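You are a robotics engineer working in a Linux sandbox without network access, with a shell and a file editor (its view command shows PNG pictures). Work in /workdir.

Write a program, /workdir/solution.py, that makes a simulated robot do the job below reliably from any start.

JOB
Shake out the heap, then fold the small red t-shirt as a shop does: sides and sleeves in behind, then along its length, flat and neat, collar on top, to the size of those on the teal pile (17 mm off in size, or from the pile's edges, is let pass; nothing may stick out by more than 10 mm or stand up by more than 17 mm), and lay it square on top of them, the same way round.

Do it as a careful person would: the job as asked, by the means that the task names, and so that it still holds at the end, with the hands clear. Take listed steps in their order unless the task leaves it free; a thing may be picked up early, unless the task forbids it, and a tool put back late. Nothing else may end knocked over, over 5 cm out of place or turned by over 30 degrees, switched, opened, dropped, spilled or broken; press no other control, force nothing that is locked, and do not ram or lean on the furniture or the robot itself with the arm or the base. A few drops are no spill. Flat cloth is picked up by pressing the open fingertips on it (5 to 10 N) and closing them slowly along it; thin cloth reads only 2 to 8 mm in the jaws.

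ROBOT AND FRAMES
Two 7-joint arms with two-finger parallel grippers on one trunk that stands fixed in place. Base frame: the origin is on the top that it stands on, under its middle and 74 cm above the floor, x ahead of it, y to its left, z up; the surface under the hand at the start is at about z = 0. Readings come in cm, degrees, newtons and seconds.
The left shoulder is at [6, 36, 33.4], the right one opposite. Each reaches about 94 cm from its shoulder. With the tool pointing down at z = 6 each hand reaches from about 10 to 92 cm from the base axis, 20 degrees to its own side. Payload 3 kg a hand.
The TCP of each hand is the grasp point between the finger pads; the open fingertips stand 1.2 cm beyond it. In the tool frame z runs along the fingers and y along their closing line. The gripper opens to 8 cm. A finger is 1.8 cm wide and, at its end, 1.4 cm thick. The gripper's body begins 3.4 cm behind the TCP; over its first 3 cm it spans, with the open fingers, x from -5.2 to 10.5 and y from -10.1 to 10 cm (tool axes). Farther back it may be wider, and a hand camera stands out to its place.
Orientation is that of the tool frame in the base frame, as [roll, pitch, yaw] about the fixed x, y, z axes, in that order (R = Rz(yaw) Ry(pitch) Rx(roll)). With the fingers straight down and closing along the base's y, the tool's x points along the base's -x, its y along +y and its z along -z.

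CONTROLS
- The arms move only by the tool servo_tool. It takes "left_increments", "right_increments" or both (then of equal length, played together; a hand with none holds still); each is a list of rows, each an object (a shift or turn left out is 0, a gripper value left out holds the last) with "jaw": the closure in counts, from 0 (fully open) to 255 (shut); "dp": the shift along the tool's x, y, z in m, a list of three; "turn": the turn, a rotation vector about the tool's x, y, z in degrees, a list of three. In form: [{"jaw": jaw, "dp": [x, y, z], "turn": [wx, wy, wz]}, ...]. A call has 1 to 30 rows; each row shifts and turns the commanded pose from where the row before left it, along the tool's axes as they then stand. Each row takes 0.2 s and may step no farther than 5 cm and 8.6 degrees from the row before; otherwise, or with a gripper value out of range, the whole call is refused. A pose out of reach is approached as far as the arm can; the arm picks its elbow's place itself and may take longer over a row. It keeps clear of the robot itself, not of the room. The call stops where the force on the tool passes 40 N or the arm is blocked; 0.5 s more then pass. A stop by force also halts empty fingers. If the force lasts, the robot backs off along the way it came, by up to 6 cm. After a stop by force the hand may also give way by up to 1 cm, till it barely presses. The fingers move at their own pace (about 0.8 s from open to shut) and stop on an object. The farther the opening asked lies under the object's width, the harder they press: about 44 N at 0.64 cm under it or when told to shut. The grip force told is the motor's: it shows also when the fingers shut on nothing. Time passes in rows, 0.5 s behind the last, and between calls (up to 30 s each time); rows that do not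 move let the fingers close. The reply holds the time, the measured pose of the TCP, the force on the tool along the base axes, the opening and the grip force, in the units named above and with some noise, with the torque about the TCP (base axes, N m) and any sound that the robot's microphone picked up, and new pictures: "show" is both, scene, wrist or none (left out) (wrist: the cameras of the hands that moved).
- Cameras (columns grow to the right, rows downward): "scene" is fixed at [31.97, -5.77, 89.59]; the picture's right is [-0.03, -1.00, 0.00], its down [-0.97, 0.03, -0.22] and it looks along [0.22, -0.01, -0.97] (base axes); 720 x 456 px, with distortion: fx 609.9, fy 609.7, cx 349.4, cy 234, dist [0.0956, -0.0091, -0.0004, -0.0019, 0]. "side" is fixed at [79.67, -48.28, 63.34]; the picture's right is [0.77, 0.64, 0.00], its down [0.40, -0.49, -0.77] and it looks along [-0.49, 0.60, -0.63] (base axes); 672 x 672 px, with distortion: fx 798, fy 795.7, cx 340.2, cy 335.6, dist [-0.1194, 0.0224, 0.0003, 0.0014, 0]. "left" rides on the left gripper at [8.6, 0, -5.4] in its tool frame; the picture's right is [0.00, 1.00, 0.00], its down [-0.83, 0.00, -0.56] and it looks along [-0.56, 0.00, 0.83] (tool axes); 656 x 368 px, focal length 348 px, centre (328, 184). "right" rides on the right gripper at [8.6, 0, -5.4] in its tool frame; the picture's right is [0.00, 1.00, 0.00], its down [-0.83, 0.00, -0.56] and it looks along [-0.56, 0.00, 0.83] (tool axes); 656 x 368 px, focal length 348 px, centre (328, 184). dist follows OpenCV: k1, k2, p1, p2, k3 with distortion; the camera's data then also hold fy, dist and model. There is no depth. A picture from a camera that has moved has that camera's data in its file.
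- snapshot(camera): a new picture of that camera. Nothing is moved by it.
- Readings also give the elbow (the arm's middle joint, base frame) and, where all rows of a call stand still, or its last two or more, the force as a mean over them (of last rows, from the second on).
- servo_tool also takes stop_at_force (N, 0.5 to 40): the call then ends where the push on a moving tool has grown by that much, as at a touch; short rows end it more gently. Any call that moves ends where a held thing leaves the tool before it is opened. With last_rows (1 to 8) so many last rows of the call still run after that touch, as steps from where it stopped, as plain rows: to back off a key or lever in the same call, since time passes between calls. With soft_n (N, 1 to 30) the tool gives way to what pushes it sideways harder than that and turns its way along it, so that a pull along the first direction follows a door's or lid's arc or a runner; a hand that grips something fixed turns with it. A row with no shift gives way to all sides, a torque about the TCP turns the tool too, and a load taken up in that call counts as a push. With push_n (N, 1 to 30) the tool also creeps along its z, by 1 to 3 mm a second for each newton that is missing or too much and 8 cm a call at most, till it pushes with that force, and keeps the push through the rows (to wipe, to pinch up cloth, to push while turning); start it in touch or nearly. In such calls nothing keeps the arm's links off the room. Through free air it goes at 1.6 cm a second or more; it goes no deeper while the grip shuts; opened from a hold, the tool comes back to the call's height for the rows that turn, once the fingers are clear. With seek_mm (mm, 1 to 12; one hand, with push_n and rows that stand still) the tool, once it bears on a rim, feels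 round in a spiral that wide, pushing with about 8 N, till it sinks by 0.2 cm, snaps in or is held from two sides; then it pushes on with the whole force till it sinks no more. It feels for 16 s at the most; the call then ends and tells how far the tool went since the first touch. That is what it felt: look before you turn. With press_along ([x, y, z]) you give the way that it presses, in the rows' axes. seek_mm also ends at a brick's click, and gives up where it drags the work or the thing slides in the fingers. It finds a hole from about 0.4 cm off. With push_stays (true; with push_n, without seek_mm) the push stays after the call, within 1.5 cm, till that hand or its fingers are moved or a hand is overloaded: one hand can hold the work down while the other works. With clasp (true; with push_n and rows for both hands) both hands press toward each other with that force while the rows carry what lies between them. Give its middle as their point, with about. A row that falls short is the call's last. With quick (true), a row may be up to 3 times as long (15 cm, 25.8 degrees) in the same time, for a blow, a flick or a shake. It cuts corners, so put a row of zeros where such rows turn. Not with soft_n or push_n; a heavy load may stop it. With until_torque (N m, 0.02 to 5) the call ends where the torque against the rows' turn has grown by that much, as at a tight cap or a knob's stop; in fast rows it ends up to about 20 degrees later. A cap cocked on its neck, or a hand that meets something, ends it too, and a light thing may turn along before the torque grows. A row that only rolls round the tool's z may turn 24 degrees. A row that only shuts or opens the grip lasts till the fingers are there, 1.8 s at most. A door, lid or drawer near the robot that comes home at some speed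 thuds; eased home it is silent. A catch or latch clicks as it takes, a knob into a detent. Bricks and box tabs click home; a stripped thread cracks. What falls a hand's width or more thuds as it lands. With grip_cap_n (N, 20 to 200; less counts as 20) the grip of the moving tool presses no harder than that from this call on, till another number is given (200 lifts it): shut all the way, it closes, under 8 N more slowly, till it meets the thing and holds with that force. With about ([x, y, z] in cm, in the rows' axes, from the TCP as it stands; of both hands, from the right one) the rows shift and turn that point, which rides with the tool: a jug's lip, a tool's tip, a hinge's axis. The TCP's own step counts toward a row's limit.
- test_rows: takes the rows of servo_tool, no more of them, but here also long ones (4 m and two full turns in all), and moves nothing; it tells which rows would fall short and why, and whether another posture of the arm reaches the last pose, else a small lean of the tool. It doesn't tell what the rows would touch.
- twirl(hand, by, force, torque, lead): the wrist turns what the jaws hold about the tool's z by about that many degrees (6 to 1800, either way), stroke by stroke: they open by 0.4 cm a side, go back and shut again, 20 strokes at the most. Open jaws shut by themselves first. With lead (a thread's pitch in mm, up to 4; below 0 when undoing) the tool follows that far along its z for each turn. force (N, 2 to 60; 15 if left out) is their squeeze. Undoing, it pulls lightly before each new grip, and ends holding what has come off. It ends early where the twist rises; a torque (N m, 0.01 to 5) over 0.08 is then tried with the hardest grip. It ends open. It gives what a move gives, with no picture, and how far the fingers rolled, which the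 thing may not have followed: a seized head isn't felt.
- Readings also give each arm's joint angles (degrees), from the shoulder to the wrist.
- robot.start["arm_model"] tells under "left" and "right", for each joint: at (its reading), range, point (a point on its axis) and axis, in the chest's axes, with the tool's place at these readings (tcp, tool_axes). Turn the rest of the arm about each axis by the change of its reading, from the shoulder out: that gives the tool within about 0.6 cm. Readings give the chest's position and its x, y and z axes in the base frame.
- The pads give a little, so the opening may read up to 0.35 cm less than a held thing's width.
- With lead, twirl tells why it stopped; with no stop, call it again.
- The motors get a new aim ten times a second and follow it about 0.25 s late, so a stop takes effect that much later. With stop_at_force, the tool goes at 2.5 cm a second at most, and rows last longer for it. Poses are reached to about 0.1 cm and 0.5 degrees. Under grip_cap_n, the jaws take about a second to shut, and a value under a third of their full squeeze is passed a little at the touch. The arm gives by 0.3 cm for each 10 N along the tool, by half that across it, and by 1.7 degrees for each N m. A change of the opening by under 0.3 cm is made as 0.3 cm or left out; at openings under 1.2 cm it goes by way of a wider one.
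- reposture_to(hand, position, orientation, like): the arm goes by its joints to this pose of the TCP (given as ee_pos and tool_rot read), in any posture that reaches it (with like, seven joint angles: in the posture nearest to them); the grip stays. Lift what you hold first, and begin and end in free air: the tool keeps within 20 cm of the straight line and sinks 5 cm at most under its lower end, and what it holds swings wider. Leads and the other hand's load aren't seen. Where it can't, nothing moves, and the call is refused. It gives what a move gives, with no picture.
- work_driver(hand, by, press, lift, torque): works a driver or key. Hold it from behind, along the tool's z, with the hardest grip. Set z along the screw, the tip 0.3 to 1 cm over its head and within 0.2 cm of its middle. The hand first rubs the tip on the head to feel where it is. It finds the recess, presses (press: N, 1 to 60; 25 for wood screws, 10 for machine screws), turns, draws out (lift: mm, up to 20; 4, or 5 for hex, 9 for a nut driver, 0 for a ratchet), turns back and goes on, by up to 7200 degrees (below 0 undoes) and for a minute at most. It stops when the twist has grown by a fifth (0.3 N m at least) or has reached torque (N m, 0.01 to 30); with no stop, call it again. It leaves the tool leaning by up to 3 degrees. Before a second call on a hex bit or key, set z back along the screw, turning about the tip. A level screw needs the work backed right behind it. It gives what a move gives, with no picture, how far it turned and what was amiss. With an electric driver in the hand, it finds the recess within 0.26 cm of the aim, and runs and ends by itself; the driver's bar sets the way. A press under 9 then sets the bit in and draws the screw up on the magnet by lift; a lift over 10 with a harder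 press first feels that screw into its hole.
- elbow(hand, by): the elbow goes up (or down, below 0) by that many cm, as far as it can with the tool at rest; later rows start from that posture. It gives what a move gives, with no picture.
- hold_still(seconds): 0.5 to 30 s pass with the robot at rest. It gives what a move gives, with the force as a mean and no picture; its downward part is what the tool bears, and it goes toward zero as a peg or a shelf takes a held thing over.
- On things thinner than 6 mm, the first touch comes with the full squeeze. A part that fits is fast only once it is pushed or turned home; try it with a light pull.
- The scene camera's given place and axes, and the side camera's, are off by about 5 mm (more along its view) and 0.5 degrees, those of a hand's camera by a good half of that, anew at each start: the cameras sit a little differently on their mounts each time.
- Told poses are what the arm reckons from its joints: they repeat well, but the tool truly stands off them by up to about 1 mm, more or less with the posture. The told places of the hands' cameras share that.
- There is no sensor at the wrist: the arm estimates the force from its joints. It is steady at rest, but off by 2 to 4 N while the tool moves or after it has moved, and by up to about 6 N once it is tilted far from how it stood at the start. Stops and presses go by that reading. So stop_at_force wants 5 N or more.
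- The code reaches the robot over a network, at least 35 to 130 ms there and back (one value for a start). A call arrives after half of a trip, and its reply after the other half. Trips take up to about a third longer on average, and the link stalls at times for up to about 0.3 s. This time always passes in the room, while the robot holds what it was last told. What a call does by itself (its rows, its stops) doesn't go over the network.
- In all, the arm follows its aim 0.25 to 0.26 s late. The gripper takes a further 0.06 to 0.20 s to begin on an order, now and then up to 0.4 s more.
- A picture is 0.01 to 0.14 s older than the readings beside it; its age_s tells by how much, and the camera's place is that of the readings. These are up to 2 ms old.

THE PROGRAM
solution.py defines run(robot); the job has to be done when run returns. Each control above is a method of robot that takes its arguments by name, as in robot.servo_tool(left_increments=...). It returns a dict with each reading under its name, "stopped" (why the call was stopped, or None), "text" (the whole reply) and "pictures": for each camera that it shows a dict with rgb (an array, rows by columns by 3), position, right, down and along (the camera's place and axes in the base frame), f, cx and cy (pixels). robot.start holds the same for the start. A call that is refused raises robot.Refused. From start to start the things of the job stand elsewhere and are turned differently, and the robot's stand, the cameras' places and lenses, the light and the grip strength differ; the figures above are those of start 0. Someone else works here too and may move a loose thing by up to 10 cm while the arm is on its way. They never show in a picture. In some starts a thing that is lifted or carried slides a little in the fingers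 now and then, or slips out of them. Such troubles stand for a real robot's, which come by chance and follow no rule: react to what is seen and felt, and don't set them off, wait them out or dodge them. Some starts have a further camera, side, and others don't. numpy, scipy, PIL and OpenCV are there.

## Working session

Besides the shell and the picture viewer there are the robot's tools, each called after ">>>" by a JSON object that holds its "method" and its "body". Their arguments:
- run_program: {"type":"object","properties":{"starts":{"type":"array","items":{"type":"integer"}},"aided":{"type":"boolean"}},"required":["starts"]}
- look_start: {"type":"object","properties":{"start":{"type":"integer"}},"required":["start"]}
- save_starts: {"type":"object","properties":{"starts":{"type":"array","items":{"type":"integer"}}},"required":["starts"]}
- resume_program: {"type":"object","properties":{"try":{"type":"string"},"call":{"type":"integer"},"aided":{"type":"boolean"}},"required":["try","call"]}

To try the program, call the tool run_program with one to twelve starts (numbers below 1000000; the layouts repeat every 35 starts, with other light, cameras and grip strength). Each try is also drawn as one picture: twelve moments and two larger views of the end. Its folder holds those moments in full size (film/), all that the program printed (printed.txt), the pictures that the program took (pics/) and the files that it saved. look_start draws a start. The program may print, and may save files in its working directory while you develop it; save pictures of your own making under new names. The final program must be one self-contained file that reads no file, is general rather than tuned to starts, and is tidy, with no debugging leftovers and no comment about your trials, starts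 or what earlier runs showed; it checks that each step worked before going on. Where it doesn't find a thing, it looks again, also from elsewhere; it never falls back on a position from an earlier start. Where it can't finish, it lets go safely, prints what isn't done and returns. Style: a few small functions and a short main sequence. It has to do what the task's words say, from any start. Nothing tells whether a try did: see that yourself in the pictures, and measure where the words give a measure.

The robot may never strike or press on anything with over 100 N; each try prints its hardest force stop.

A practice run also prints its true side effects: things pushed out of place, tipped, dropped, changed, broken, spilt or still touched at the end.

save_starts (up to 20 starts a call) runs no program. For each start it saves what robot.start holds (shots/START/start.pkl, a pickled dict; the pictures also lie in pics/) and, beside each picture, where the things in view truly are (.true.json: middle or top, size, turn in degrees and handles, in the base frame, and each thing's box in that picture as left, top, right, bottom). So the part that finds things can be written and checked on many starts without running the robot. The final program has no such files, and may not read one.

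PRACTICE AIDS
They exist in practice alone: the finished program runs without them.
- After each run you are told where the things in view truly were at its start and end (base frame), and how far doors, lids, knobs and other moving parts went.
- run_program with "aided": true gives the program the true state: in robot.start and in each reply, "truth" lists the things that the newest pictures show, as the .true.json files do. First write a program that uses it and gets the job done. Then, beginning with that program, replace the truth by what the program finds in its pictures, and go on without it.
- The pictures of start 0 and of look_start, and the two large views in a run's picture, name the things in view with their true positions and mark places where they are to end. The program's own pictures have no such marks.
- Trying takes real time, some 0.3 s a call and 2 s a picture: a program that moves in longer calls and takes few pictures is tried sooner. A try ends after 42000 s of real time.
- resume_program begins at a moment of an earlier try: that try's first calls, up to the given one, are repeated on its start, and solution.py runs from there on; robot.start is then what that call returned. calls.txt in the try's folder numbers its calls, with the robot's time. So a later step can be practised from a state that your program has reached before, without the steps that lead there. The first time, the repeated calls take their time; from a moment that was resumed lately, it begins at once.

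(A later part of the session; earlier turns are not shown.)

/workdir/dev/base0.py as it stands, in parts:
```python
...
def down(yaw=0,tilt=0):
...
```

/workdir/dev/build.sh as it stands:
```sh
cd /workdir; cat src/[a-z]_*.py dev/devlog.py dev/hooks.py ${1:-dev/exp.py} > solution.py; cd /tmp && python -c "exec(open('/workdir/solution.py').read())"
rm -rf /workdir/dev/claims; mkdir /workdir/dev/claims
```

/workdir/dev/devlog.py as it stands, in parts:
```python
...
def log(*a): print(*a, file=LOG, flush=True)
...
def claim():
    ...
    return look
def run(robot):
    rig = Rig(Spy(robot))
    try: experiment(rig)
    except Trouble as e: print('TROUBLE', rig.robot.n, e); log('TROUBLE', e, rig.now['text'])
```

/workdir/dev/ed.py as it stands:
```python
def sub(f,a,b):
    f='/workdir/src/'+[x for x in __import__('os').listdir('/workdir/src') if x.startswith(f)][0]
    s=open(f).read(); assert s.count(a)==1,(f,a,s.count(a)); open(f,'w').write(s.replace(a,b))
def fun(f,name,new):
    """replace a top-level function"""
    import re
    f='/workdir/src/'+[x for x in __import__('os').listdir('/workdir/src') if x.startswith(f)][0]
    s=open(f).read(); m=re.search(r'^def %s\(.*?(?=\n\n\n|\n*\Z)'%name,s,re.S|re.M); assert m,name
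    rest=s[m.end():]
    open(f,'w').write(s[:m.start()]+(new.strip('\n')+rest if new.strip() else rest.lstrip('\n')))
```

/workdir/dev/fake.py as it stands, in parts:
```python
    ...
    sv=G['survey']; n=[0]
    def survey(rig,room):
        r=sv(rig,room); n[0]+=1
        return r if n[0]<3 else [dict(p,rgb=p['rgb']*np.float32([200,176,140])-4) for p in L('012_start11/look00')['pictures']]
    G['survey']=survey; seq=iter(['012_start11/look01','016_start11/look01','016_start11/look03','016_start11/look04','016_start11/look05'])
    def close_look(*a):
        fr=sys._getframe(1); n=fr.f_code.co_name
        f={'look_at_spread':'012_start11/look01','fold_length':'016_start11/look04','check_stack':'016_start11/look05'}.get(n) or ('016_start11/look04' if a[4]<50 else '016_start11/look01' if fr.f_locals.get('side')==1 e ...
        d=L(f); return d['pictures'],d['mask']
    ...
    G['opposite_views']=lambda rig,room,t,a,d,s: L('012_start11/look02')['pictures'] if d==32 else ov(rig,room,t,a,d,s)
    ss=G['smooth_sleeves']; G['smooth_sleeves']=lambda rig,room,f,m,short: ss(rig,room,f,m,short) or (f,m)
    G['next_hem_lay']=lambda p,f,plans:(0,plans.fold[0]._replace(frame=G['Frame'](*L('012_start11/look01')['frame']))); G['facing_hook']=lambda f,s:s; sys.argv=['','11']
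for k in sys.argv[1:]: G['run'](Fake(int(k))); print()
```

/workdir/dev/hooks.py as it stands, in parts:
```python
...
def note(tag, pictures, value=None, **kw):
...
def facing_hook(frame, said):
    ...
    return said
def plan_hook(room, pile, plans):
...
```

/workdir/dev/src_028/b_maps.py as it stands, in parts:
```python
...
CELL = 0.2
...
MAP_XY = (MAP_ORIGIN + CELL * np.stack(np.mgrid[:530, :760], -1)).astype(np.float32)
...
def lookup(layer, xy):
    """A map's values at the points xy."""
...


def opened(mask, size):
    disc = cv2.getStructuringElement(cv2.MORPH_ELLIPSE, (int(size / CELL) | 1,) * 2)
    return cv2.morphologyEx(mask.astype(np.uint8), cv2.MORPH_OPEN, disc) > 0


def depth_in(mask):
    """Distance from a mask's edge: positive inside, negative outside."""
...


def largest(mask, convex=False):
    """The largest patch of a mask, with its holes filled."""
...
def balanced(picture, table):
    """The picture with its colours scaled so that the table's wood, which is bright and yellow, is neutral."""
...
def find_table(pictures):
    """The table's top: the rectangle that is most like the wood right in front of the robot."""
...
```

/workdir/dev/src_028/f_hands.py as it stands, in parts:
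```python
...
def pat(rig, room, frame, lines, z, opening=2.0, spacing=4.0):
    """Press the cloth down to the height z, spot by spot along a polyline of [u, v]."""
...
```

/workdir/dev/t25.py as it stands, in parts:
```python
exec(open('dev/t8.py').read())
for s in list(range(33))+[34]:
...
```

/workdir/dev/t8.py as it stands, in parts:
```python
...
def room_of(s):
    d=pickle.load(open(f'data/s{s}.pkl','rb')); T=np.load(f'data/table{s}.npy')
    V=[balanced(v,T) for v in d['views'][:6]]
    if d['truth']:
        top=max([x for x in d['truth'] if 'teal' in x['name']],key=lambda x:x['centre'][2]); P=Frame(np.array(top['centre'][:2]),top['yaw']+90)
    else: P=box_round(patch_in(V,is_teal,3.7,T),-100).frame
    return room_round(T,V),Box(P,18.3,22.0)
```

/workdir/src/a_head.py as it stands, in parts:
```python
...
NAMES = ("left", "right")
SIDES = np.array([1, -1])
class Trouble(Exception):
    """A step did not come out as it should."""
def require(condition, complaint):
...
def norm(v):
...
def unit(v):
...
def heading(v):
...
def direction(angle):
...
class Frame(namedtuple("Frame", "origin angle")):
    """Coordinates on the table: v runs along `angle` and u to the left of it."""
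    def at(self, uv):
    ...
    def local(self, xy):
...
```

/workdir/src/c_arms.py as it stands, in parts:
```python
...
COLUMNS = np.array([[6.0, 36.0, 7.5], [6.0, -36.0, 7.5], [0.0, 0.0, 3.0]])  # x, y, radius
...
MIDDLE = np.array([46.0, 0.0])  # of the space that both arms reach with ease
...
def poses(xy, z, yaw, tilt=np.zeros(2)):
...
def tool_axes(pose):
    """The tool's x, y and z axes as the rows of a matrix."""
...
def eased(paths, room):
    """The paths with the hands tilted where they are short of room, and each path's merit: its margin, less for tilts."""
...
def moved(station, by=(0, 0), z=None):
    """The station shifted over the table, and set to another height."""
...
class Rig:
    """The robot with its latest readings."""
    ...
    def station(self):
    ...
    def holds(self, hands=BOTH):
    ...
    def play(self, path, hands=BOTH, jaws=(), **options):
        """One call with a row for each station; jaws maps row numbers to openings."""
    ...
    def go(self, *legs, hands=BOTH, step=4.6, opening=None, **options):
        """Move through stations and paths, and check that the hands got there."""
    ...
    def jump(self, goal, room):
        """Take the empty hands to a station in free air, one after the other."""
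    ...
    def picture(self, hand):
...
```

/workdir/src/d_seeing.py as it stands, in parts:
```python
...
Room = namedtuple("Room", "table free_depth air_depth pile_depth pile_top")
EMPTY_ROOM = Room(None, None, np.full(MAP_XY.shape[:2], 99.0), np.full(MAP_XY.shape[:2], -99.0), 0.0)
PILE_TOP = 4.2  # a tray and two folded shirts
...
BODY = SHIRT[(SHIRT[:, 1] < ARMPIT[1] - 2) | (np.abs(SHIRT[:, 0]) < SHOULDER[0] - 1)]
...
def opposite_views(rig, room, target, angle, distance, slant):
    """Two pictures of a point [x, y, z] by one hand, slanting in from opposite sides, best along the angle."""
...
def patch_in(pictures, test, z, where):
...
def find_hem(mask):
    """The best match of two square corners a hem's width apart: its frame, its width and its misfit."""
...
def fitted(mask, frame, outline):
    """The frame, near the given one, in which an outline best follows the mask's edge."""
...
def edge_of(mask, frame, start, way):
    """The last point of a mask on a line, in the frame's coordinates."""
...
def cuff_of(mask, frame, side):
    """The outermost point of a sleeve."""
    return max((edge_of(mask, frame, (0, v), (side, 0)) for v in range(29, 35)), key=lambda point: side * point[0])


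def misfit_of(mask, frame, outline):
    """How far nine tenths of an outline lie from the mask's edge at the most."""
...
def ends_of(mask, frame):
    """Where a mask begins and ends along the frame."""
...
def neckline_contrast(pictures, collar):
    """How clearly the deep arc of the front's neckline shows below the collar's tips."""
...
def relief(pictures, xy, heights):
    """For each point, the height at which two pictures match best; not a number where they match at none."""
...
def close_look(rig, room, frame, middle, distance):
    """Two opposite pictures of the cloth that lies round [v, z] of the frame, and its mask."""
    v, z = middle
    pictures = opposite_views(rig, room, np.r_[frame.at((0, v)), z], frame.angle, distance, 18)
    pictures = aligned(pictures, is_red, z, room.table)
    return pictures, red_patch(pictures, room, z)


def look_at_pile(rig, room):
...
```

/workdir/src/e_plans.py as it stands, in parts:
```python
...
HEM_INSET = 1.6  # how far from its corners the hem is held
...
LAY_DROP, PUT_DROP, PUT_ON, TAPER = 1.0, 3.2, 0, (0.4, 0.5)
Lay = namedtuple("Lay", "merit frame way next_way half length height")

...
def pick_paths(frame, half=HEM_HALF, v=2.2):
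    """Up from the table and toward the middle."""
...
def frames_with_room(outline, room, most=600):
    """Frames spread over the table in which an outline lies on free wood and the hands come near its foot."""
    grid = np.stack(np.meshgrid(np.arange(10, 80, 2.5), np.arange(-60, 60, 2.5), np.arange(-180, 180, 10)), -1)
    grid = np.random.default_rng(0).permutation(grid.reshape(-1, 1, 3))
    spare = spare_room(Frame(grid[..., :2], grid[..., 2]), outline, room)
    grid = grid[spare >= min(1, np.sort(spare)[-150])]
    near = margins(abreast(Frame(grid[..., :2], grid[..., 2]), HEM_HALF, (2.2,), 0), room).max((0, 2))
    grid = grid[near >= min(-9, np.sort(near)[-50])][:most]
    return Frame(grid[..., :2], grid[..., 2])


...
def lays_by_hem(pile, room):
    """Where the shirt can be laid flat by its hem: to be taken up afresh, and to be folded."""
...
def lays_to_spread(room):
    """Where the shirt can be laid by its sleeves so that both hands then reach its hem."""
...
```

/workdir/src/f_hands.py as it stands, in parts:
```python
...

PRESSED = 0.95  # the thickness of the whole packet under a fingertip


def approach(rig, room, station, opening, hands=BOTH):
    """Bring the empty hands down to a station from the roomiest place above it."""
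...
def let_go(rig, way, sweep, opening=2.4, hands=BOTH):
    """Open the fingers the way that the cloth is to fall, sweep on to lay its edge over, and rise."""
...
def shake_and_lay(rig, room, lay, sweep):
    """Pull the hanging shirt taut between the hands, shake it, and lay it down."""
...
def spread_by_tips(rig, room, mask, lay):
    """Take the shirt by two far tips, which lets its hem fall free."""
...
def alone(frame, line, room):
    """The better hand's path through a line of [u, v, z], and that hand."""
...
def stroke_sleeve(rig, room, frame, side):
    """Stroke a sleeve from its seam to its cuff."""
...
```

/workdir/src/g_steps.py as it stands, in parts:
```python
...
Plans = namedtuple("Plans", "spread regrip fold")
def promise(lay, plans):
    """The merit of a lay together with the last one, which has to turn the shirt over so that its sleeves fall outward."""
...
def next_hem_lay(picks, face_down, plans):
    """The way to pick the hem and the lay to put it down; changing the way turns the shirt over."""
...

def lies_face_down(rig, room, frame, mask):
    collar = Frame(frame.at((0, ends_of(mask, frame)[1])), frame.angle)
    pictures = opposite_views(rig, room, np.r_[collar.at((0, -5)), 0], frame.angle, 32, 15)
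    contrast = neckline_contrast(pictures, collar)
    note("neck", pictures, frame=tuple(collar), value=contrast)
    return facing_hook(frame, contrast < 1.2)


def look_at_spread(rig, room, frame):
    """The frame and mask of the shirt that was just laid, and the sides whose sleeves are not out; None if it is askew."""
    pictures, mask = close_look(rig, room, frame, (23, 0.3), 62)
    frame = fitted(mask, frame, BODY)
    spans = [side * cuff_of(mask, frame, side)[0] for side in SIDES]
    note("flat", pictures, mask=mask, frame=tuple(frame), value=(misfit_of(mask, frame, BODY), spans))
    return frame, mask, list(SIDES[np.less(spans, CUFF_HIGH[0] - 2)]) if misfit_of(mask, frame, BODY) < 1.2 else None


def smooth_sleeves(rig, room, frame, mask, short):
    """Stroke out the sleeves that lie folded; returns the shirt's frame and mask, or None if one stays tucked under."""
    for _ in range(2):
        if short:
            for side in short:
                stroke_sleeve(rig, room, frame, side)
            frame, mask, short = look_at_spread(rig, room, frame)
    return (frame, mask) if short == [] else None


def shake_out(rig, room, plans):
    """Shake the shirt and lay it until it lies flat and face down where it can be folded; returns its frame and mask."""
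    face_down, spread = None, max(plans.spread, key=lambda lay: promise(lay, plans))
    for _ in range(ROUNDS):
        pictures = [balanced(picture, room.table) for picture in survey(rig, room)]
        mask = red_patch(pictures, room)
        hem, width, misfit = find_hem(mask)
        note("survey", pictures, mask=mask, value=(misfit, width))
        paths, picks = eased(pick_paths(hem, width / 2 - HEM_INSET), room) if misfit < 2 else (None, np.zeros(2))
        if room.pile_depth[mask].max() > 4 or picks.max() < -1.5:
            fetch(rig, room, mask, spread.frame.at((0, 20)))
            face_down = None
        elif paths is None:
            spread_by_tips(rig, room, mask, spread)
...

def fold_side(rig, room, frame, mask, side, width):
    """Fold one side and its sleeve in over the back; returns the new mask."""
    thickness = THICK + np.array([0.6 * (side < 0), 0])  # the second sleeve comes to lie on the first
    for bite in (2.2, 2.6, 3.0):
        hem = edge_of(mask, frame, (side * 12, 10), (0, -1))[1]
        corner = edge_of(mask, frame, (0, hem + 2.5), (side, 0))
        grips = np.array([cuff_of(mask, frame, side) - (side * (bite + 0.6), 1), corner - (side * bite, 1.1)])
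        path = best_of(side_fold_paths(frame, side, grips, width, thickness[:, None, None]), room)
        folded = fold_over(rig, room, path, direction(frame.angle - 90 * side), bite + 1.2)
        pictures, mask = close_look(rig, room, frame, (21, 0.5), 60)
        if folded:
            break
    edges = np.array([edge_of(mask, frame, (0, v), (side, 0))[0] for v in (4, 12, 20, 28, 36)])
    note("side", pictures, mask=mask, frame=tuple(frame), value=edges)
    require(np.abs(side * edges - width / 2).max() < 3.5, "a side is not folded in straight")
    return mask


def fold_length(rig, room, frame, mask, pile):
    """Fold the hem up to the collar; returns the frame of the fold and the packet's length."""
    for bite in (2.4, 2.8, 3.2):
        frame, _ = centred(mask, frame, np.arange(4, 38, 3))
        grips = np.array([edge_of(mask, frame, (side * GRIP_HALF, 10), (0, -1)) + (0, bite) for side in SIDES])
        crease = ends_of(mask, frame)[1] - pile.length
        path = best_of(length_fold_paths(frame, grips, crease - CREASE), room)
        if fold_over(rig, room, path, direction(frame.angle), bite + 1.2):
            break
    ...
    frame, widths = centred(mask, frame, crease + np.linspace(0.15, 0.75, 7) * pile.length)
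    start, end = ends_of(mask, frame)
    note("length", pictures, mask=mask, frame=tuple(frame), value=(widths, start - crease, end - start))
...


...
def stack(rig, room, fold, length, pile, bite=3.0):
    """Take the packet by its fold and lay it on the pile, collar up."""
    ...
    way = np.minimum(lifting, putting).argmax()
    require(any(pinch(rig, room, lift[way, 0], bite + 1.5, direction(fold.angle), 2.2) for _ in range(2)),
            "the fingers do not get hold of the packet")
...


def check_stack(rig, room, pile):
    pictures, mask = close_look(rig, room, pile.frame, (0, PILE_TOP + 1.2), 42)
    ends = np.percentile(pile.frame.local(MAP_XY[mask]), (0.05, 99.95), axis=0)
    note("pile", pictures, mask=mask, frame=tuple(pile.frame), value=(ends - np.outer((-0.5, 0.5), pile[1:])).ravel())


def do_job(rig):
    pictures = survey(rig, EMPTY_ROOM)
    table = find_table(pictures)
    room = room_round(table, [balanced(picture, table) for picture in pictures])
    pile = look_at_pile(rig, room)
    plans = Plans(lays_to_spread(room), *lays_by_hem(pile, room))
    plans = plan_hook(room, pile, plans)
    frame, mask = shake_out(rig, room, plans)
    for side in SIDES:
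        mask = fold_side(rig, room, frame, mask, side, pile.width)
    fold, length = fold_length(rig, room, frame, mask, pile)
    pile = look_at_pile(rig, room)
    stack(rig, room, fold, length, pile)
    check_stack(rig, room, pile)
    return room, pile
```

```bash
cd /workdir && python - <<'E'
exec(open('/workdir/dev/ed.py').read())
fun('d','survey','''
def survey(rig, room, aside=0):
    """Pictures of the whole table from both hands."""
    pictures = []
    for tilt in (0, -23, -45):
        rig.jump(poses(np.array([[42, 20 + aside], [42, -20 - aside]]), 47, 0, np.array([tilt, 0])), room)
        pictures += [rig.picture(hand) for hand in BOTH]
    return pictures
''')
fun('d','room_round','''
def room_round(table, pile):
    """What is free on the table, given the pile on its tray and the robot's feet."""
    pile_depth = depth_in(largest(pile, convex=True)) + 1.2
    feet = (norm(MAP_XY[..., None, :] - COLUMNS[:, :2]) - COLUMNS[:, 2]).min(-1)
    air = np.maximum(depth_in(table) + 3, np.minimum(34 - np.abs(MAP_XY[..., 1]), 62 - MAP_XY[..., 0]))
    return Room(table, np.min([depth_in(table), -pile_depth - 2.5, feet - 4], 0), air, pile_depth, 5.0)


def free_spot(room):
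    """A place within easy reach with bare table all round."""
    return MAP_XY.reshape(-1, 2)[(np.minimum(room.free_depth, 22) - 0.3 * norm(MAP_XY - MIDDLE)).argmax()]
''')
fun('d','red_patch','''
def red_patch(pictures, table, z=0.3):
    mask = patch_in(pictures, is_red, z, depth_in(table) > -0.5)
    require(area(mask) > 80, "the red shirt is not in view")
    return mask
''')
sub('d',"red_patch(pictures, room, z)","red_patch(pictures, room.table, z)")
sub('b',"def opened(mask","def area(mask):\n    return mask.sum() * CELL ** 2\n\n\ndef opened(mask")
sub('d',"for v in range(29, 35)","for v in range(25, 36)")
fun('d','ends_of','''
def bounds_of(mask, frame):
    """The least and the greatest [u, v] of a mask."""
    return np.percentile(frame.local(MAP_XY[mask]), (0.05, 99.95), axis=0)


def edges_of(mask, frame):
    """The same for the main run of its four edges, whatever sticks out."""
    low, high = bounds_of(mask, frame)
    starts = [(low + high) / 2 + np.linspace(-0.4, 0.4, 17)[:, None] * (high - low) * (1 - way) for way in np.eye(2)]
    return np.array([[np.median([edge_of(mask, frame, start, sign * way) @ way for start in line])
                      for way, line in zip(np.eye(2), starts)] for sign in (-1, 1)])
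''')
sub('d',"def close_look(",'''def unevenness(pictures, mask, frame):
    """How far the highest part of a packet on the pile stands above most of it."""
    xy = frame.at(np.stack(np.meshgrid(*[np.arange(*ends, 0.08) for ends in bounds_of(mask, frame).T]), -1))
    heights = np.where(lookup(depth_in(mask), xy) > 0.6, relief(pictures, xy, PILE_TOP + np.arange(0, 6, 0.1)), np.nan)
    if np.isnan(heights).all():
        return 0.0
    return cv2.erode(np.nan_to_num(heights), np.ones((11, 11))).max() - np.nanmedian(heights)


def close_look(''')
fun('f','pinch','''
def pinch(rig, room, station, opening, toward, clear=1.0, hands=BOTH, down_to=np.inf):
    """Press the open fingertips on the cloth and close them along it, to meet at the station; tells whether they hold it.

    While they close, the hands shift by half the opening times `toward`: one finger then stands still.
    """
    start = moved(station, -opening / 2 * toward)
    start[hands, :3] -= clear * tool_axes(start)[hands, 2]
    approach(rig, room, start, opening, hands)
    rig.play([rig.station()] * int(4 + 3 * clear), hands, push_n=7)
    here, shut = rig.station(), np.linspace(0, 1, 7)
    here[:, 2] = np.minimum(here[:, 2], down_to + 0.015 * norm(here[:, 4:]))
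    rig.play([moved(here, k * opening / 2 * toward) for k in np.r_[shut, 1, 1, 1]], hands, dict(enumerate(opening * (1 - shut))))
    rig.go(moved(rig.station(), z=here[:, 2] + 1), hands=hands, opening=0)
    if rig.holds(hands):
        return True
    let_go(rig, -toward, 1, hands=hands)
    return False
''')
sub('f',"PRESSED = 0.95  # the thickness of the whole packet under a fingertip\n\n\n","")
fun('f','fetch','''
def fetch(rig, room, mask):
    """Carry the shirt with one hand to a free place."""
    spot, goal = MAP_XY.reshape(-1, 2)[(depth_in(mask) + np.minimum(np.abs(room.pile_depth), 5)).argmax()], free_spot(room)
    top, far = room.pile_top * (lookup(room.pile_depth, spot) > -3), norm(goal - spot)
    path, hands = alone(Frame(spot, heading(goal - spot)), [(0, 0, top), (0, far / 3, 42), (0, far - 6, 42), (0, far + 6, 4)], room)
    if pinch(rig, room, moved(path[0], z=path[0, :, 2] - top), 4, np.array([0.1, 0]), 3.5 + top, hands):
        rig.go(path[1:], hands=hands)
        let_go(rig, unit(goal - spot), 0, 5, hands)
''')
s=open('src/g_steps.py').read()
s=s[:s.index("def lies_face_down")]+'''def lies_face_down(rig, room, frame, mask):
    collar = Frame(frame.at((0, bounds_of(mask, frame)[1, 1])), frame.angle)
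    pictures = opposite_views(rig, room, np.r_[collar.at((0, -5)), 0], frame.angle, 32, 15)
    contrast = neckline_contrast(pictures, collar)
    note("neck", pictures, frame=tuple(collar), value=contrast)
    return facing_hook(frame, contrast < 1.2)


def look_at_spread(rig, room, frame):
    """The frame and mask of the shirt that was just laid, and how far its sleeves reach out; None for that if it is askew."""
    pictures, mask = close_look(rig, room, frame, (23, 0.3), 62)
    frame = fitted(mask, frame, BODY)
    spans = np.array([side * cuff_of(mask, frame, side)[0] for side in SIDES])
    note("flat", pictures, mask=mask, frame=tuple(frame), value=(misfit_of(mask, frame, BODY), spans))
    return frame, mask, spans if misfit_of(mask, frame, BODY) < 1.2 else None


def smooth_sleeves(rig, room, frame, mask, spans):
    """Stroke out the sleeves that lie folded over, and look again."""
    stuck = np.zeros(2, bool)
    for _ in range(2):
        short, before = (spans < FULL_SPAN) & ~stuck, spans
        if short.any():
            for side in SIDES[short]:
                stroke_sleeve(rig, room, frame, side)
            frame, mask, spans = look_at_spread(rig, room, frame)
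            if spans is None:
                break
            stuck = spans < before + 0.5
    return frame, mask, spans


def shake_out(rig, room, plans):
    """Shake the shirt and lay it until it lies flat and face down where it can be folded; returns its frame and mask."""
    face_down, spread = None, max(plans.spread, key=lambda lay: promise(lay, plans))
    for _ in range(ROUNDS):
        pictures = [balanced(picture, room.table) for picture in survey(rig, room)]
        mask = red_patch(pictures, room.table)
        hem, width, misfit = find_hem(mask)
        note("survey", pictures, mask=mask, value=(misfit, width))
        paths, picks = eased(pick_paths(hem, width / 2 - HEM_INSET), room) if misfit < 2 else (None, np.zeros(2))
        if room.pile_depth[mask].max() > 4 or picks.max() < -1.5:
            fetch(rig, room, mask)
            face_down = None
        elif paths is None:
            spread_by_tips(rig, room, mask, spread)
            face_down = None
        else:
            way, lay = next_hem_lay(picks, face_down, plans)
            note("hem", None, value=(picks, way, lay.way, lay.next_way, lay.frame))
            if not pinch(rig, room, paths[way, 0], 3.2, direction(hem.angle)):
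                continue
            rig.go(paths[way, 1:])
            shake_and_lay(rig, room, lay, 2 * (way != lay.way))
            frame, mask, spans = look_at_spread(rig, room, lay.frame)
            if spans is None:
                face_down = None if face_down is None else face_down == (way == lay.way)
                continue
            face_down = lies_face_down(rig, room, frame, mask)
            frame, mask, spans = smooth_sleeves(rig, room, frame, mask, spans)
            if face_down and lay.next_way is None and spans is not None and spans.min() > LEAST_SPAN:
                return frame, mask
    raise Trouble("the shirt does not come to lie flat")


ROUNDS, THICK, FULL_SPAN, LEAST_SPAN, SHORTER = 8, 1.5, 22.2, 19, 0.7


'''+s[s.index("def fold_side"):s.index("def check_stack")]+'''def check_stack(rig, room, pile):
    """Measure the shirt on the pile against what is let pass."""
    pictures, mask = close_look(rig, room, pile.frame, (0, PILE_TOP + 1.2), 42)
    bounds, edges = bounds_of(mask, pile.frame), edges_of(mask, pile.frame)
    off = bounds - np.outer((-0.5, 0.5), np.add(pile[1:], ROUNDING))
    teal, bump = patch_in(pictures, is_teal, PILE_TOP - 1, room.table), unevenness(pictures, mask, pile.frame)
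    note("pile", pictures, mask=mask, frame=tuple(pile.frame), value=(bounds[1] - bounds[0], edges[1] - edges[0], off.ravel(), np.abs(bounds - edges).ravel(), bump))
    require(area(teal & (depth_in(mask) < -2.5)) < 4 and np.abs(off).max() < 1.7, "the shirt is not square on the pile")
    require(np.abs(off[1] - off[0]).max() < 1.7, "the shirt is not of the pile's size")
    require((np.abs(bounds - edges) < [[1, 1], [1, 1 + COLLAR_TIPS]]).all(), "a part of the shirt sticks out")
    require(bump < 1.6, "a part of the shirt stands up")


ROUNDING, COLLAR_TIPS = 0.5, 0.7


def flatten(rig, room, pile):
    """Pat the shirt on the pile down."""
    pat(rig, room, pile.frame, [(8, 7), (8, -9), (4, -9), (4, 7), (-4, 7), (-4, -9), (-8, -9), (-8, 7)], PILE_TOP + 1.5)


def look_round(rig):
    """Find the table and the pile, and take the red shirt off the pile if it hides it."""
    for aside in (0, 8, -4):
        pictures = survey(rig, EMPTY_ROOM, aside)
        table = find_table(pictures)
        pictures = [balanced(picture, table) for picture in pictures]
        teal, red = (patch_in(pictures, test, 3.5, table) for test in (is_teal, is_red))
        if area(red) > 60:
            if area(teal) > 320 or (area(teal) > 200 and depth_in(teal)[red].max() < -3):
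                return room_round(table, teal)
            fetch(rig, room_round(table, cv2.dilate(np.uint8(teal | red), np.ones((5, 5)))), red)
    raise Trouble("the red shirt and the pile are not both in view")


def fold_and_stack(rig, room):
    pile = look_at_pile(rig, room)
    plans = Plans(lays_to_spread(room), *lays_by_hem(pile, room))
    plans = plan_hook(room, pile, plans)
    frame, mask = shake_out(rig, room, plans)
    for side in SIDES:
        mask = fold_side(rig, room, frame, mask, side, pile.width)
    fold, length = fold_length(rig, room, frame, mask, pile)
    pile = look_at_pile(rig, room)
    stack(rig, room, fold, length, pile)
    flatten(rig, room, pile)
    check_stack(rig, room, pile)


def set_down(rig, room):
    """Put whatever the hands still hold on the table, and take them clear of it."""
    here = rig.station()
    hands = tuple(hand for hand in BOTH if 0.08 < rig.now[NAMES[hand] + "_finger_gap"] < 1.5)
    if hands and here[hands, 2].min() > 14 and room.table is not None:
        with suppress(Trouble):
            rig.go(eased(moved(here, free_spot(room) - here[hands, :2].mean(0), 14)[None], room)[0], hands=hands[:1] if norm(here[0, :2] - here[1, :2]) > 50 else BOTH, step=3)
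    if hands:
        let_go(rig, np.zeros(2), 0, 4, hands)


def run(robot):
    rig = Rig(robot)
    for _ in range(ATTEMPTS):
        room = EMPTY_ROOM
        try:
            room = look_round(rig)
            fold_and_stack(rig, room)
            print("The red shirt lies folded on the pile.")
            return
        except (Trouble, robot.Refused) as trouble:
            print("Setback:", trouble)
            note("setback", None, value=str(trouble))
            set_down(rig, room)
    print("Not done: the red shirt does not lie neatly folded on the pile.")


ATTEMPTS = 4
'''
s=s.replace("ends_of(mask, frame)[1] - pile.length","bounds_of(mask, frame)[1, 1] - pile.length + SHORTER").replace("start, end = ends_of(mask, frame)","start, end = bounds_of(mask, frame)[:, 1]").replace("direction(fold.angle), 2.2)","direction(fold.angle), 2.2, down_to=0.95)")
open('src/g_steps.py','w').write(s)
sub('e',"np.random.default_rng(0)","CHANCE")
sub('e','Lay = namedtuple','CHANCE = np.random.default_rng(0)\nLay = namedtuple')
s=open('dev/devlog.py').read(); s=s.replace("def run(robot):","main = run\ndef run(robot):"); open('dev/devlog.py','w').write(s)
s=open('dev/t8.py').read(); s=s.replace("room_round(T,V)","room_round(T,patch_in(V,is_teal,3.5,T))"); open('dev/t8.py','w').write(s)
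s=open('dev/fake.py').read(); s=s.replace("    ss=G['smooth_sleeves']; G['smooth_sleeves']=lambda rig,room,f,m,short: ss(rig,room,f,m,short) or (f,m)\n",""); open('dev/fake.py','w').write(s)
E
cat > dev/e29.py <<'E'
def experiment(rig):
    global RIG, TAPER, ROUNDS, ATTEMPTS
    RIG = rig; k = claim(); ATTEMPTS = 2; ROUNDS = 6
    TAPER = ((0.2, 0.5), (0.4, 0.8))[k % 2]
    log('NOTE PARAMS', TAPER)
    main(rig.robot)
E
sh dev/build.sh dev/e29.py && time python dev/fake.py all; grep "NOTE\|PLAN" /tmp/log.txt | cut -c1-200 | head -30
```

```text
NOTE PARAMS (0.2, 0.5)Traceback (most recent call last):
  File "/workdir/dev/fake.py", line 47, in <module>
    for k in sys.argv[1:]: G['run'](Fake(int(k))); print()
                           ~~~~~~~~^^^^^^^^^^^^^^
  File "/workdir/solution.py", line 1238, in run
    try: experiment(rig)
         ~~~~~~~~~~^^^^^
  File "/workdir/solution.py", line 1266, in experiment
    main(rig.robot)
    ~~~~^^^^^^^^^^^
  File "/workdir/solution.py", line 1172, in run
    room = look_round(rig)
  File "/workdir/solution.py", line 1131, in look_round
    pictures = survey(rig, EMPTY_ROOM, aside)
TypeError: survey() takes 2 positional arguments but 3 were given

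real	0m0.531s
user	0m0.615s
sys	0m0.056s
```

```bash
cd /workdir && sed -i 's/def survey(rig,room):/def survey(rig,room,aside=0):/' dev/fake.py && sed -i "s/G\['facing_hook'\]=lambda f,s:s;/G['facing_hook']=lambda f,s:True; G['LEAST_SPAN']=10;/" dev/fake.py && time python dev/fake.py all; grep "NOTE\|PLAN" /tmp/log.txt | cut -c1-200 | head -30
```

```text
Setback: the shirt is not square on the pile
Setback: the shirt is not square on the pile
Not done: the red shirt does not lie neatly folded on the pile.

NOTE PARAMS (0.4, 0.8)
PLAN [[2.46 [[27.5 -25] 70] 0 0] [3.23 [[25 -27.5] 40] 0 1] [2.42 [[50 0] -140] 1 0] [2.14 [[45 7.5] -110] 1 1] [2.56 [[22.5 -25] 50] 0 0] [1.13 [[32.5 7.5] -70] 0 1] [2.13 [[47.5 7.5] -110] 1 0] [2.7
NOTE survey 29 [2.9 24.53] top 10.1
NOTE survey 54 [1.3 30.36] top 10.1
NOTE hem 54 [[2.05 -1.58] 0 0 None [[22.5 5] -30]] top 
NOTE flat 67 [0.5 [20.45 20.15]] top 10.1
NOTE neck 67 0.55 top 10.1
NOTE flat 77 [0.5 [20.45 20.15]] top 10.1
NOTE side 86 [8.55 8.55 8.55 8.3 8.75] top 10.1
NOTE side 95 [-9.85 -9.7 -9.15 -8.65 -8.25] top 10.1
NOTE length 104 [[18.3 18.2 18.35 18.05 18 17.9 18.05] 1.11 22.27] top 10.1
NOTE pinched 118 z [2.02 1.95] tilt [5 0] [[8.1 12.4 0.8] [7.3 9.9 0.1] [9.7 0.9 0.1] [-1.5 17.9 0.2] [1.7 7.5 0.2]]
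NOTE over 122 z [30.47 30.47] tilt [20 0] [[-33.4 14.6 0.8] [-32.9 12 0.1] [-26.6 5.1 0.1] [-44.5 14.9 0.2] [-36.8 7.2 0.2]]
NOTE put 125 z [7.4 7.4] tilt [10 20] [[-33.4 -7.7 0.8] [-32.9 -10.3 0.1] [-26.6 -17.2 0.1] [-44.5 -7.4 0.2] [-36.8 -15 0.2]]
NOTE pile 133 [[21.08 21.54] [19.7 20.85] [-0.2 1 1.87 -0.21] [0.39 0.12 0.99 0.57] 1.1] top 10.1
NOTE setback 133 the shirt is not square on the pile top 
PLAN [[2.46 [[27.5 -25] 70] 0 0] [2.77 [[25 -20] 20] 0 1] [2.35 [[47.5 -2.5] -130] 1 0] [1.92 [[45 12.5] -120] 1 1] [2.56 [[22.5 5] -40] 0 0] [1.11 [[30 7.5] -70] 0 1] [2.13 [[47.5 7.5] -110] 1 0] [2.
NOTE survey 163 [1.3 30.36] top 10.1
NOTE hem 163 [[1.85 -1.58] 0 0 None [[22.5 5] -30]] top 
NOTE flat 176 [0.5 [20.45 20.15]] top 10.1
NOTE neck 176 0.55 top 10.1
NOTE flat 186 [0.5 [20.45 20.15]] top 10.1
NOTE side 195 [8.55 8.55 8.55 8.3 8.75] top 10.1
NOTE side 204 [-9.85 -9.7 -9.15 -8.65 -8.25] top 10.1
NOTE length 213 [[18.3 18.2 18.35 18.05 18 17.9 18.05] 1.11 22.27] top 10.1
NOTE pinched 227 z [2.02 1.95] tilt [5 0] [[8.1 12.4 0.8] [7.3 9.9 0.1] [9.7 0.9 0.1] [-1.5 17.9 0.2] [1.7 7.5 0.2]]
NOTE over 231 z [30.47 30.47] tilt [20 0] [[-33.4 14.6 0.8] [-32.9 12 0.1] [-26.6 5.1 0.1] [-44.5 14.9 0.2] [-36.8 7.2 0.2]]
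NOTE put 234 z [7.4 7.4] tilt [10 20] [[-33.4 -7.7 0.8] [-32.9 -10.3 0.1] [-26.6 -17.2 0.1] [-44.5 -7.4 0.2] [-36.8 -15 0.2]]
NOTE pile 242 [[21.08 21.54] [19.7 20.85] [-0.2 1 1.87 -0.21] [0.39 0.12 0.99 0.57] 1.1] top 10.1
NOTE setback 242 the shirt is not square on the pile top 
real	0m55.951s
user	0m54.091s
sys	0m0.314s
```

```bash
cd /workdir && sh dev/build.sh dev/e29.py
```

```text
(no output)
```

>>> {"method": "run_program", "body": {"starts": [107,109,110,111,112,114,117,120,121,130,134,136], "aided": true}}

```text
start 107: the program ran to its end; ended at 841 s after 385 calls; force stops 2, the hardest at 56 N; side effects: none; picture: runs/029_start107/film.png
truly, at the start (base frame, cm): small red t-shirt middle [53.0, -3.0, 3.1], its own corners (two of the hem, then the upper outer ends) [[56.1, -1.6, 0.8], [53.5, -1.1, 0.1], [46.7, 5.3, 0.1], [56.3, -12.8, 0.2]], the middle of its top edge [48.7, -5.0, 0.2], 22% lying open; folded teal t-shirt middle [54.5, 29.7, 3.6], turned 87.0 degrees; folded teal t-shirt middle [53.3, 29.3, 1.5], turned 84.0 degrees; t-shirt tray middle [53.9, 29.3, 0.5], turned 86.0 degrees
truly, at the end (base frame, cm): small red t-shirt middle [46.9, -4.9, 1.3], its own corners (two of the hem, then the upper outer ends) [[42.3, 4.6, 0.4], [40.5, -0.6, 1.6], [44.7, -1.5, 0.5], [42.1, -6.1, 1.7]], the middle of its top edge [39.6, 3.0, 0.2], 27% lying open; folded teal t-shirt middle [54.5, 29.7, 3.6], turned 87.0 degrees; folded teal t-shirt middle [53.3, 29.3, 1.5], turned 84.0 degrees; t-shirt tray middle [53.9, 29.3, 0.5], turned 86.0 degrees
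Setback: a part of the shirt stands up
Setback: a move was cut short: out of reach
Not done: the red shirt does not lie neatly folded on the pile.

start 109: the program ran to its end; ended at 190 s after 80 calls; force stops 0; side effects: none; picture: runs/029_start109/film.png
truly, at the start (base frame, cm): small red t-shirt middle [49.7, 8.1, 3.1], its own corners (two of the hem, then the upper outer ends) [[50.2, 11.5, 0.8], [48.4, 9.5, 0.1], [39.4, 7.0, 0.1], [59.8, 5.9, 0.2]], the middle of its top edge [49.2, 3.4, 0.2], 21% lying open; folded teal t-shirt middle [25.8, 16.4, 3.6], turned 167.0 degrees; folded teal t-shirt middle [26.2, 15.1, 1.5], turned 165.0 degrees; t-shirt tray middle [26.1, 15.8, 0.5], turned 166.0 degrees
truly, at the end (base frame, cm): small red t-shirt middle [49.7, -9.9, 2.5], its own corners (two of the hem, then the upper outer ends) [[50.4, -4.7, 1.0], [35.9, -2.5, 0.9], [37.4, -12.9, 0.1], [56.6, -2.7, 0.1]], the middle of its top edge [55.5, -9.6, 0.8], 26% lying open; folded teal t-shirt middle [25.8, 16.4, 3.6], turned 167.0 degrees; folded teal t-shirt middle [26.2, 15.1, 1.5], turned 165.0 degrees; t-shirt tray middle [26.1, 15.8, 0.5], turned 166.0 degrees
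Setback: a move was cut short: out of reach
Setback: the cloth slipped out of the fingers
Not done: the red shirt does not lie neatly folded on the pile.

start 110: the program ran to its end; ended at 563 s after 253 calls; force stops 1, the hardest at 46 N; side effects: none; picture: runs/029_start110/film.png
truly, at the start (base frame, cm): small red t-shirt middle [55.0, -20.3, 3.1], its own corners (two of the hem, then the upper outer ends) [[58.1, -18.9, 0.8], [55.5, -18.5, 0.1], [48.5, -12.3, 0.1], [58.6, -30.1, 0.2]], the middle of its top edge [50.8, -22.4, 0.2], 21% lying open; folded teal t-shirt middle [60.7, 16.0, 3.6], turned 78.0 degrees; folded teal t-shirt middle [59.6, 15.8, 1.5], turned 76.0 degrees; t-shirt tray middle [60.1, 15.7, 0.5], turned 77.0 degrees
truly, at the end (base frame, cm): small red t-shirt middle [37.8, -17.6, 0.5], its own corners (two of the hem, then the upper outer ends) [[11.8, -18.3, 0.2], [20.3, -3.9, 1.6], [46.8, -16.7, 2.1], [37.3, -41.5, 1.1]], the middle of its top edge [56.8, -24.3, 0.2], 76% lying open
Setback: a move was cut short: stopped in row 4 (left hand): the force on the tool passed its limit at 46 N (the readings are from after the stop); the commanded pose is now the measured one
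Setback: a move was cut short: out of reach
Not done: the red shirt does not lie neatly folded on the pile.

start 111: the program ran to its end; ended at 690 s after 333 calls; force stops 2, the hardest at 50 N; side effects: none; picture: runs/029_start111/film.png
truly, at the start (base frame, cm): small red t-shirt middle [58.3, -13.8, 3.1], its own corners (two of the hem, then the upper outer ends) [[61.6, -12.9, 0.8], [59.0, -12.0, 0.1], [53.0, -4.9, 0.1], [60.4, -24.0, 0.2]], the middle of its top edge [53.8, -15.3, 0.2], 21% lying open; folded teal t-shirt middle [57.7, 18.8, 3.6], turned 84.0 degrees; folded teal t-shirt middle [56.4, 18.3, 1.5], turned 81.0 degrees; t-shirt tray middle [57.2, 18.4, 0.5], turned 82.0 degrees
truly, at the end (base frame, cm): small red t-shirt middle [34.0, -23.0, 0.5], its own corners (two of the hem, then the upper outer ends) [[9.6, -13.1, 0.9], [33.0, -0.3, 0.4], [49.8, -26.4, 1.8], [28.5, -39.4, 0.1]], the middle of its top edge [45.2, -38.2, 0.2], 87% lying open
Setback: a move was cut short: out of reach
Setback: the shirt does not come to lie flat
Not done: the red shirt does not lie neatly folded on the pile.

start 112: the program ran to its end; ended at 721 s after 332 calls; force stops 0; side effects: none; picture: runs/029_start112/film.png
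truly, at the start (base frame, cm): small red t-shirt middle [52.5, -2.3, 3.1], its own corners (two of the hem, then the upper outer ends) [[55.9, -2.0, 0.8], [53.6, -0.7, 0.1], [49.2, 7.6, 0.1], [52.4, -12.6, 0.2]], the middle of its top edge [47.8, -2.8, 0.2], 22% lying open; folded teal t-shirt middle [53.8, 30.9, 3.6], turned 89.0 degrees; folded teal t-shirt middle [52.6, 30.2, 1.5], turned 86.0 degrees; t-shirt tray middle [53.3, 30.4, 0.5], turned 87.0 degrees
truly, at the end (base frame, cm): small red t-shirt middle [37.1, -17.2, 0.6], its own corners (two of the hem, then the upper outer ends) [[33.4, -29.2, 0.6], [62.2, -24.9, 1.3], [48.1, 5.5, 0.9], [20.6, -19.5, 0.1]], the middle of its top edge [24.7, -2.9, 0.2], 80% lying open; folded teal t-shirt middle [53.9, 30.8, 3.6], turned 89.0 degrees; folded teal t-shirt middle [52.6, 30.2, 1.5], turned 86.0 degrees
Setback: the shirt is not of the pile's size
Setback: the arms find no way to the next place
Not done: the red shirt does not lie neatly folded on the pile.

start 114: the program ran to its end; ended at 793 s after 348 calls; force stops 0; side effects: none; picture: runs/029_start114/film.png
truly, at the start (base frame, cm): small red t-shirt middle [49.1, -13.0, 3.1], its own corners (two of the hem, then the upper outer ends) [[52.3, -13.9, 0.8], [50.6, -11.8, 0.1], [49.3, -2.6, 0.1], [45.5, -22.7, 0.2]], the middle of its top edge [44.5, -11.8, 0.2], 21% lying open; folded teal t-shirt middle [54.0, 29.9, 3.6], turned 87.0 degrees; folded teal t-shirt middle [52.7, 29.1, 1.5], turned 84.0 degrees; t-shirt tray middle [53.5, 29.5, 0.5], turned 86.0 degrees
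truly, at the end (base frame, cm): small red t-shirt middle [55.0, 28.9, 5.8], its own corners (two of the hem, then the upper outer ends) [[48.1, 21.6, 4.9], [51.0, 35.1, 5.2], [47.7, 26.9, 5.6], [49.6, 25.6, 5.7]], the middle of its top edge [40.9, 28.1, 4.1], 31% lying open; folded teal t-shirt middle [54.0, 29.9, 3.6], turned 87.0 degrees; folded teal t-shirt middle [52.7, 29.1, 1.5], turned 84.0 degrees; t-shirt tray middle [53.5, 29.5, 0.5], turned 86.0 degrees
Setback: a move was cut short: out of reach
Setback: the shirt is not square on the pile
Not done: the red shirt does not lie neatly folded on the pile.

start 117: the program ran to its end; ended at 987 s after 442 calls; force stops 1, the hardest at 48 N; side effects: none; picture: runs/029_start117/film.png
truly, at the start (base frame, cm): small red t-shirt middle [56.6, 4.6, 3.1], its own corners (two of the hem, then the upper outer ends) [[59.8, 5.4, 0.8], [57.3, 6.3, 0.1], [51.6, 13.7, 0.1], [58.2, -5.6, 0.2]], the middle of its top edge [52.0, 3.3, 0.2], 21% lying open; folded teal t-shirt middle [50.4, 39.5, 3.6], turned 108.0 degrees; folded teal t-shirt middle [49.5, 38.1, 1.5], turned 105.0 degrees; t-shirt tray middle [50.1, 38.9, 0.5], turned 106.0 degrees
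truly, at the end (base frame, cm): small red t-shirt middle [39.1, -8.8, 0.3], its own corners (two of the hem, then the upper outer ends) [[36.1, -36.4, 0.7], [62.7, -21.1, 0.9], [54.9, 12.9, 0.9], [19.1, -7.5, 0.1]], the middle of its top edge [29.2, 8.2, 0.2], 97% lying open; folded teal t-shirt middle [50.4, 39.5, 3.6], turned 108.0 degrees; folded teal t-shirt middle [49.5, 38.1, 1.5], turned 105.0 degrees; t-shirt tray middle [50.1, 38.9, 0.5], turned 106.0 degrees
Setback: the red shirt is not in view
Setback: the shirt does not come to lie flat
Not done: the red shirt does not lie neatly folded on the pile.

start 120: the program ran to its end; ended at 725 s after 334 calls; force stops 0; side effects: none; picture: runs/029_start120/film.png
truly, at the start (base frame, cm): small red t-shirt middle [47.1, 1.6, 3.1], its own corners (two of the hem, then the upper outer ends) [[49.6, 3.9, 0.8], [46.9, 3.5, 0.1], [38.3, 7.1, 0.1], [53.6, -6.5, 0.2]], the middle of its top edge [43.7, -1.8, 0.2], 22% lying open; folded teal t-shirt middle [47.5, 37.5, 3.6], turned 90.0 degrees; folded teal t-shirt middle [46.5, 37.5, 1.5], turned 87.0 degrees; t-shirt tray middle [46.9, 37.1, 0.5], turned 89.0 degrees
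truly, at the end (base frame, cm): small red t-shirt middle [38.0, -14.3, 0.8], its own corners (two of the hem, then the upper outer ends) [[13.9, -12.9, 0.2], [25.0, 5.1, 0.4], [57.0, -8.7, 2.6], [39.2, -30.8, 0.1]], the middle of its top edge [54.0, -23.6, 0.2], 80% lying open
Setback: a move was cut short: out of reach
Setback: the shirt does not come to lie flat
Not done: the red shirt does not lie neatly folded on the pile.

start 121: the program ran to its end; ended at 282 s after 131 calls; force stops 0; side effects: tee tray was pushed out of place; picture: runs/029_start121/film.png
truly, at the start (base frame, cm): small red t-shirt middle [61.8, -2.4, 3.1], its own corners (two of the hem, then the upper outer ends) [[62.7, 0.9, 0.8], [60.7, -0.8, 0.1], [51.4, -2.3, 0.1], [71.6, -5.8, 0.2]], the middle of its top edge [60.8, -7.0, 0.2], 21% lying open; folded teal t-shirt middle [31.4, 15.9, 3.6], turned 131.0 degrees; folded teal t-shirt middle [30.5, 15.4, 1.5], turned 128.0 degrees; t-shirt tray middle [31.3, 15.2, 0.5], turned 130.0 degrees
truly, at the end (base frame, cm): small red t-shirt middle [50.9, -11.3, 0.5], its own corners (two of the hem, then the upper outer ends) [[39.5, -33.9, 0.9], [29.9, -20.6, 1.6], [56.1, -1.9, 0.8], [68.9, -14.7, 1.0]], the middle of its top edge [65.8, 2.0, 0.2], 70% lying open; folded teal t-shirt middle [41.3, 3.9, 4.0], turned 124.0 degrees; folded teal t-shirt middle [40.8, 3.1, 1.9], turned 121.0 degrees; t-shirt tray middle [41.2, 3.1, 0.9], turned 123.0 degrees
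Setback: the arms have no room for the next move
Setback: a side is not folded in straight
Not done: the red shirt does not lie neatly folded on the pile.

start 130: the program ran to its end; ended at 339 s after 154 calls; force stops 0; side effects: none; picture: runs/029_start130/film.png
truly, at the start (base frame, cm): small red t-shirt middle [50.2, -15.0, 3.1], its own corners (two of the hem, then the upper outer ends) [[53.5, -14.7, 0.8], [51.2, -13.4, 0.1], [46.5, -5.3, 0.1], [50.5, -25.4, 0.2]], the middle of its top edge [45.5, -15.7, 0.2], 22% lying open; folded teal t-shirt middle [55.8, 34.7, 3.6], turned 86.0 degrees; folded teal t-shirt middle [54.5, 34.0, 1.5], turned 83.0 degrees; t-shirt tray middle [55.2, 34.3, 0.5], turned 84.0 degrees
truly, at the end (base frame, cm): small red t-shirt middle [36.0, -10.9, 0.6], its own corners (two of the hem, then the upper outer ends) [[11.9, -19.4, 1.7], [15.0, -3.3, 1.6], [44.9, -13.3, 0.9], [42.2, -30.9, 2.8]], the middle of its top edge [56.7, -11.5, 0.2], 73% lying open
Setback: a move was cut short: out of reach
Setback: the arms find no way to the next place
Not done: the red shirt does not lie neatly folded on the pile.

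start 134: the program ran to its end; ended at 987 s after 464 calls; force stops 4, the hardest at 52 N; side effects: none; picture: runs/029_start134/film.png
truly, at the start (base frame, cm): small red t-shirt middle [52.5, 1.4, 3.1], its own corners (two of the hem, then the upper outer ends) [[55.8, 2.3, 0.8], [53.2, 3.2, 0.1], [47.3, 10.4, 0.1], [54.6, -8.8, 0.2]], the middle of its top edge [48.0, -0.1, 0.2], 22% lying open; folded teal t-shirt middle [45.9, 43.0, 3.6], turned 108.0 degrees; folded teal t-shirt middle [45.0, 41.7, 1.5], turned 106.0 degrees; t-shirt tray middle [45.5, 42.4, 0.5], turned 107.0 degrees
truly, at the end (base frame, cm): small red t-shirt middle [39.7, -0.3, 0.6], its own corners (two of the hem, then the upper outer ends) [[43.0, -22.4, 0.2], [20.4, -11.3, 0.4], [23.4, 19.3, 2.0], [58.5, -4.3, 0.1]], the middle of its top edge [49.1, 16.2, 0.5], 87% lying open
Setback: a move was cut short: out of reach
Setback: a move was cut short: stopped (right hand): the force on the tool passed its limit at 40 N (the readings are from after the stop); the commanded pose is now the measured one
Not done: the red shirt does not lie neatly folded on the pile.

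start 136: the program ran to its end; ended at 380 s after 162 calls; force stops 0; side effects: none; picture: runs/029_start136/film.png
truly, at the start (base frame, cm): small red t-shirt middle [53.8, -4.4, 3.1], its own corners (two of the hem, then the upper outer ends) [[57.1, -3.8, 0.8], [54.7, -2.7, 0.1], [49.4, 5.0, 0.1], [54.9, -14.7, 0.2]], the middle of its top edge [49.2, -5.4, 0.2], 22% lying open; folded teal t-shirt middle [50.7, 43.3, 3.6], turned 75.0 degrees; folded teal t-shirt middle [49.7, 43.4, 1.5], turned 72.0 degrees; t-shirt tray middle [50.1, 43.0, 0.5], turned 73.0 degrees
truly, at the end (base frame, cm): small red t-shirt middle [50.8, 43.2, 5.7], its own corners (two of the hem, then the upper outer ends) [[40.5, 41.6, 4.9], [44.9, 50.8, 4.9], [46.0, 41.5, 6.2], [46.6, 47.5, 5.6]], the middle of its top edge [38.5, 45.3, 4.0], 31% lying open; folded teal t-shirt middle [50.7, 43.3, 3.6], turned 75.0 degrees; folded teal t-shirt middle [49.7, 43.4, 1.5], turned 72.0 degrees; t-shirt tray middle [50.1, 43.0, 0.5], turned 73.0 degrees
The red shirt lies folded on the pile.
```

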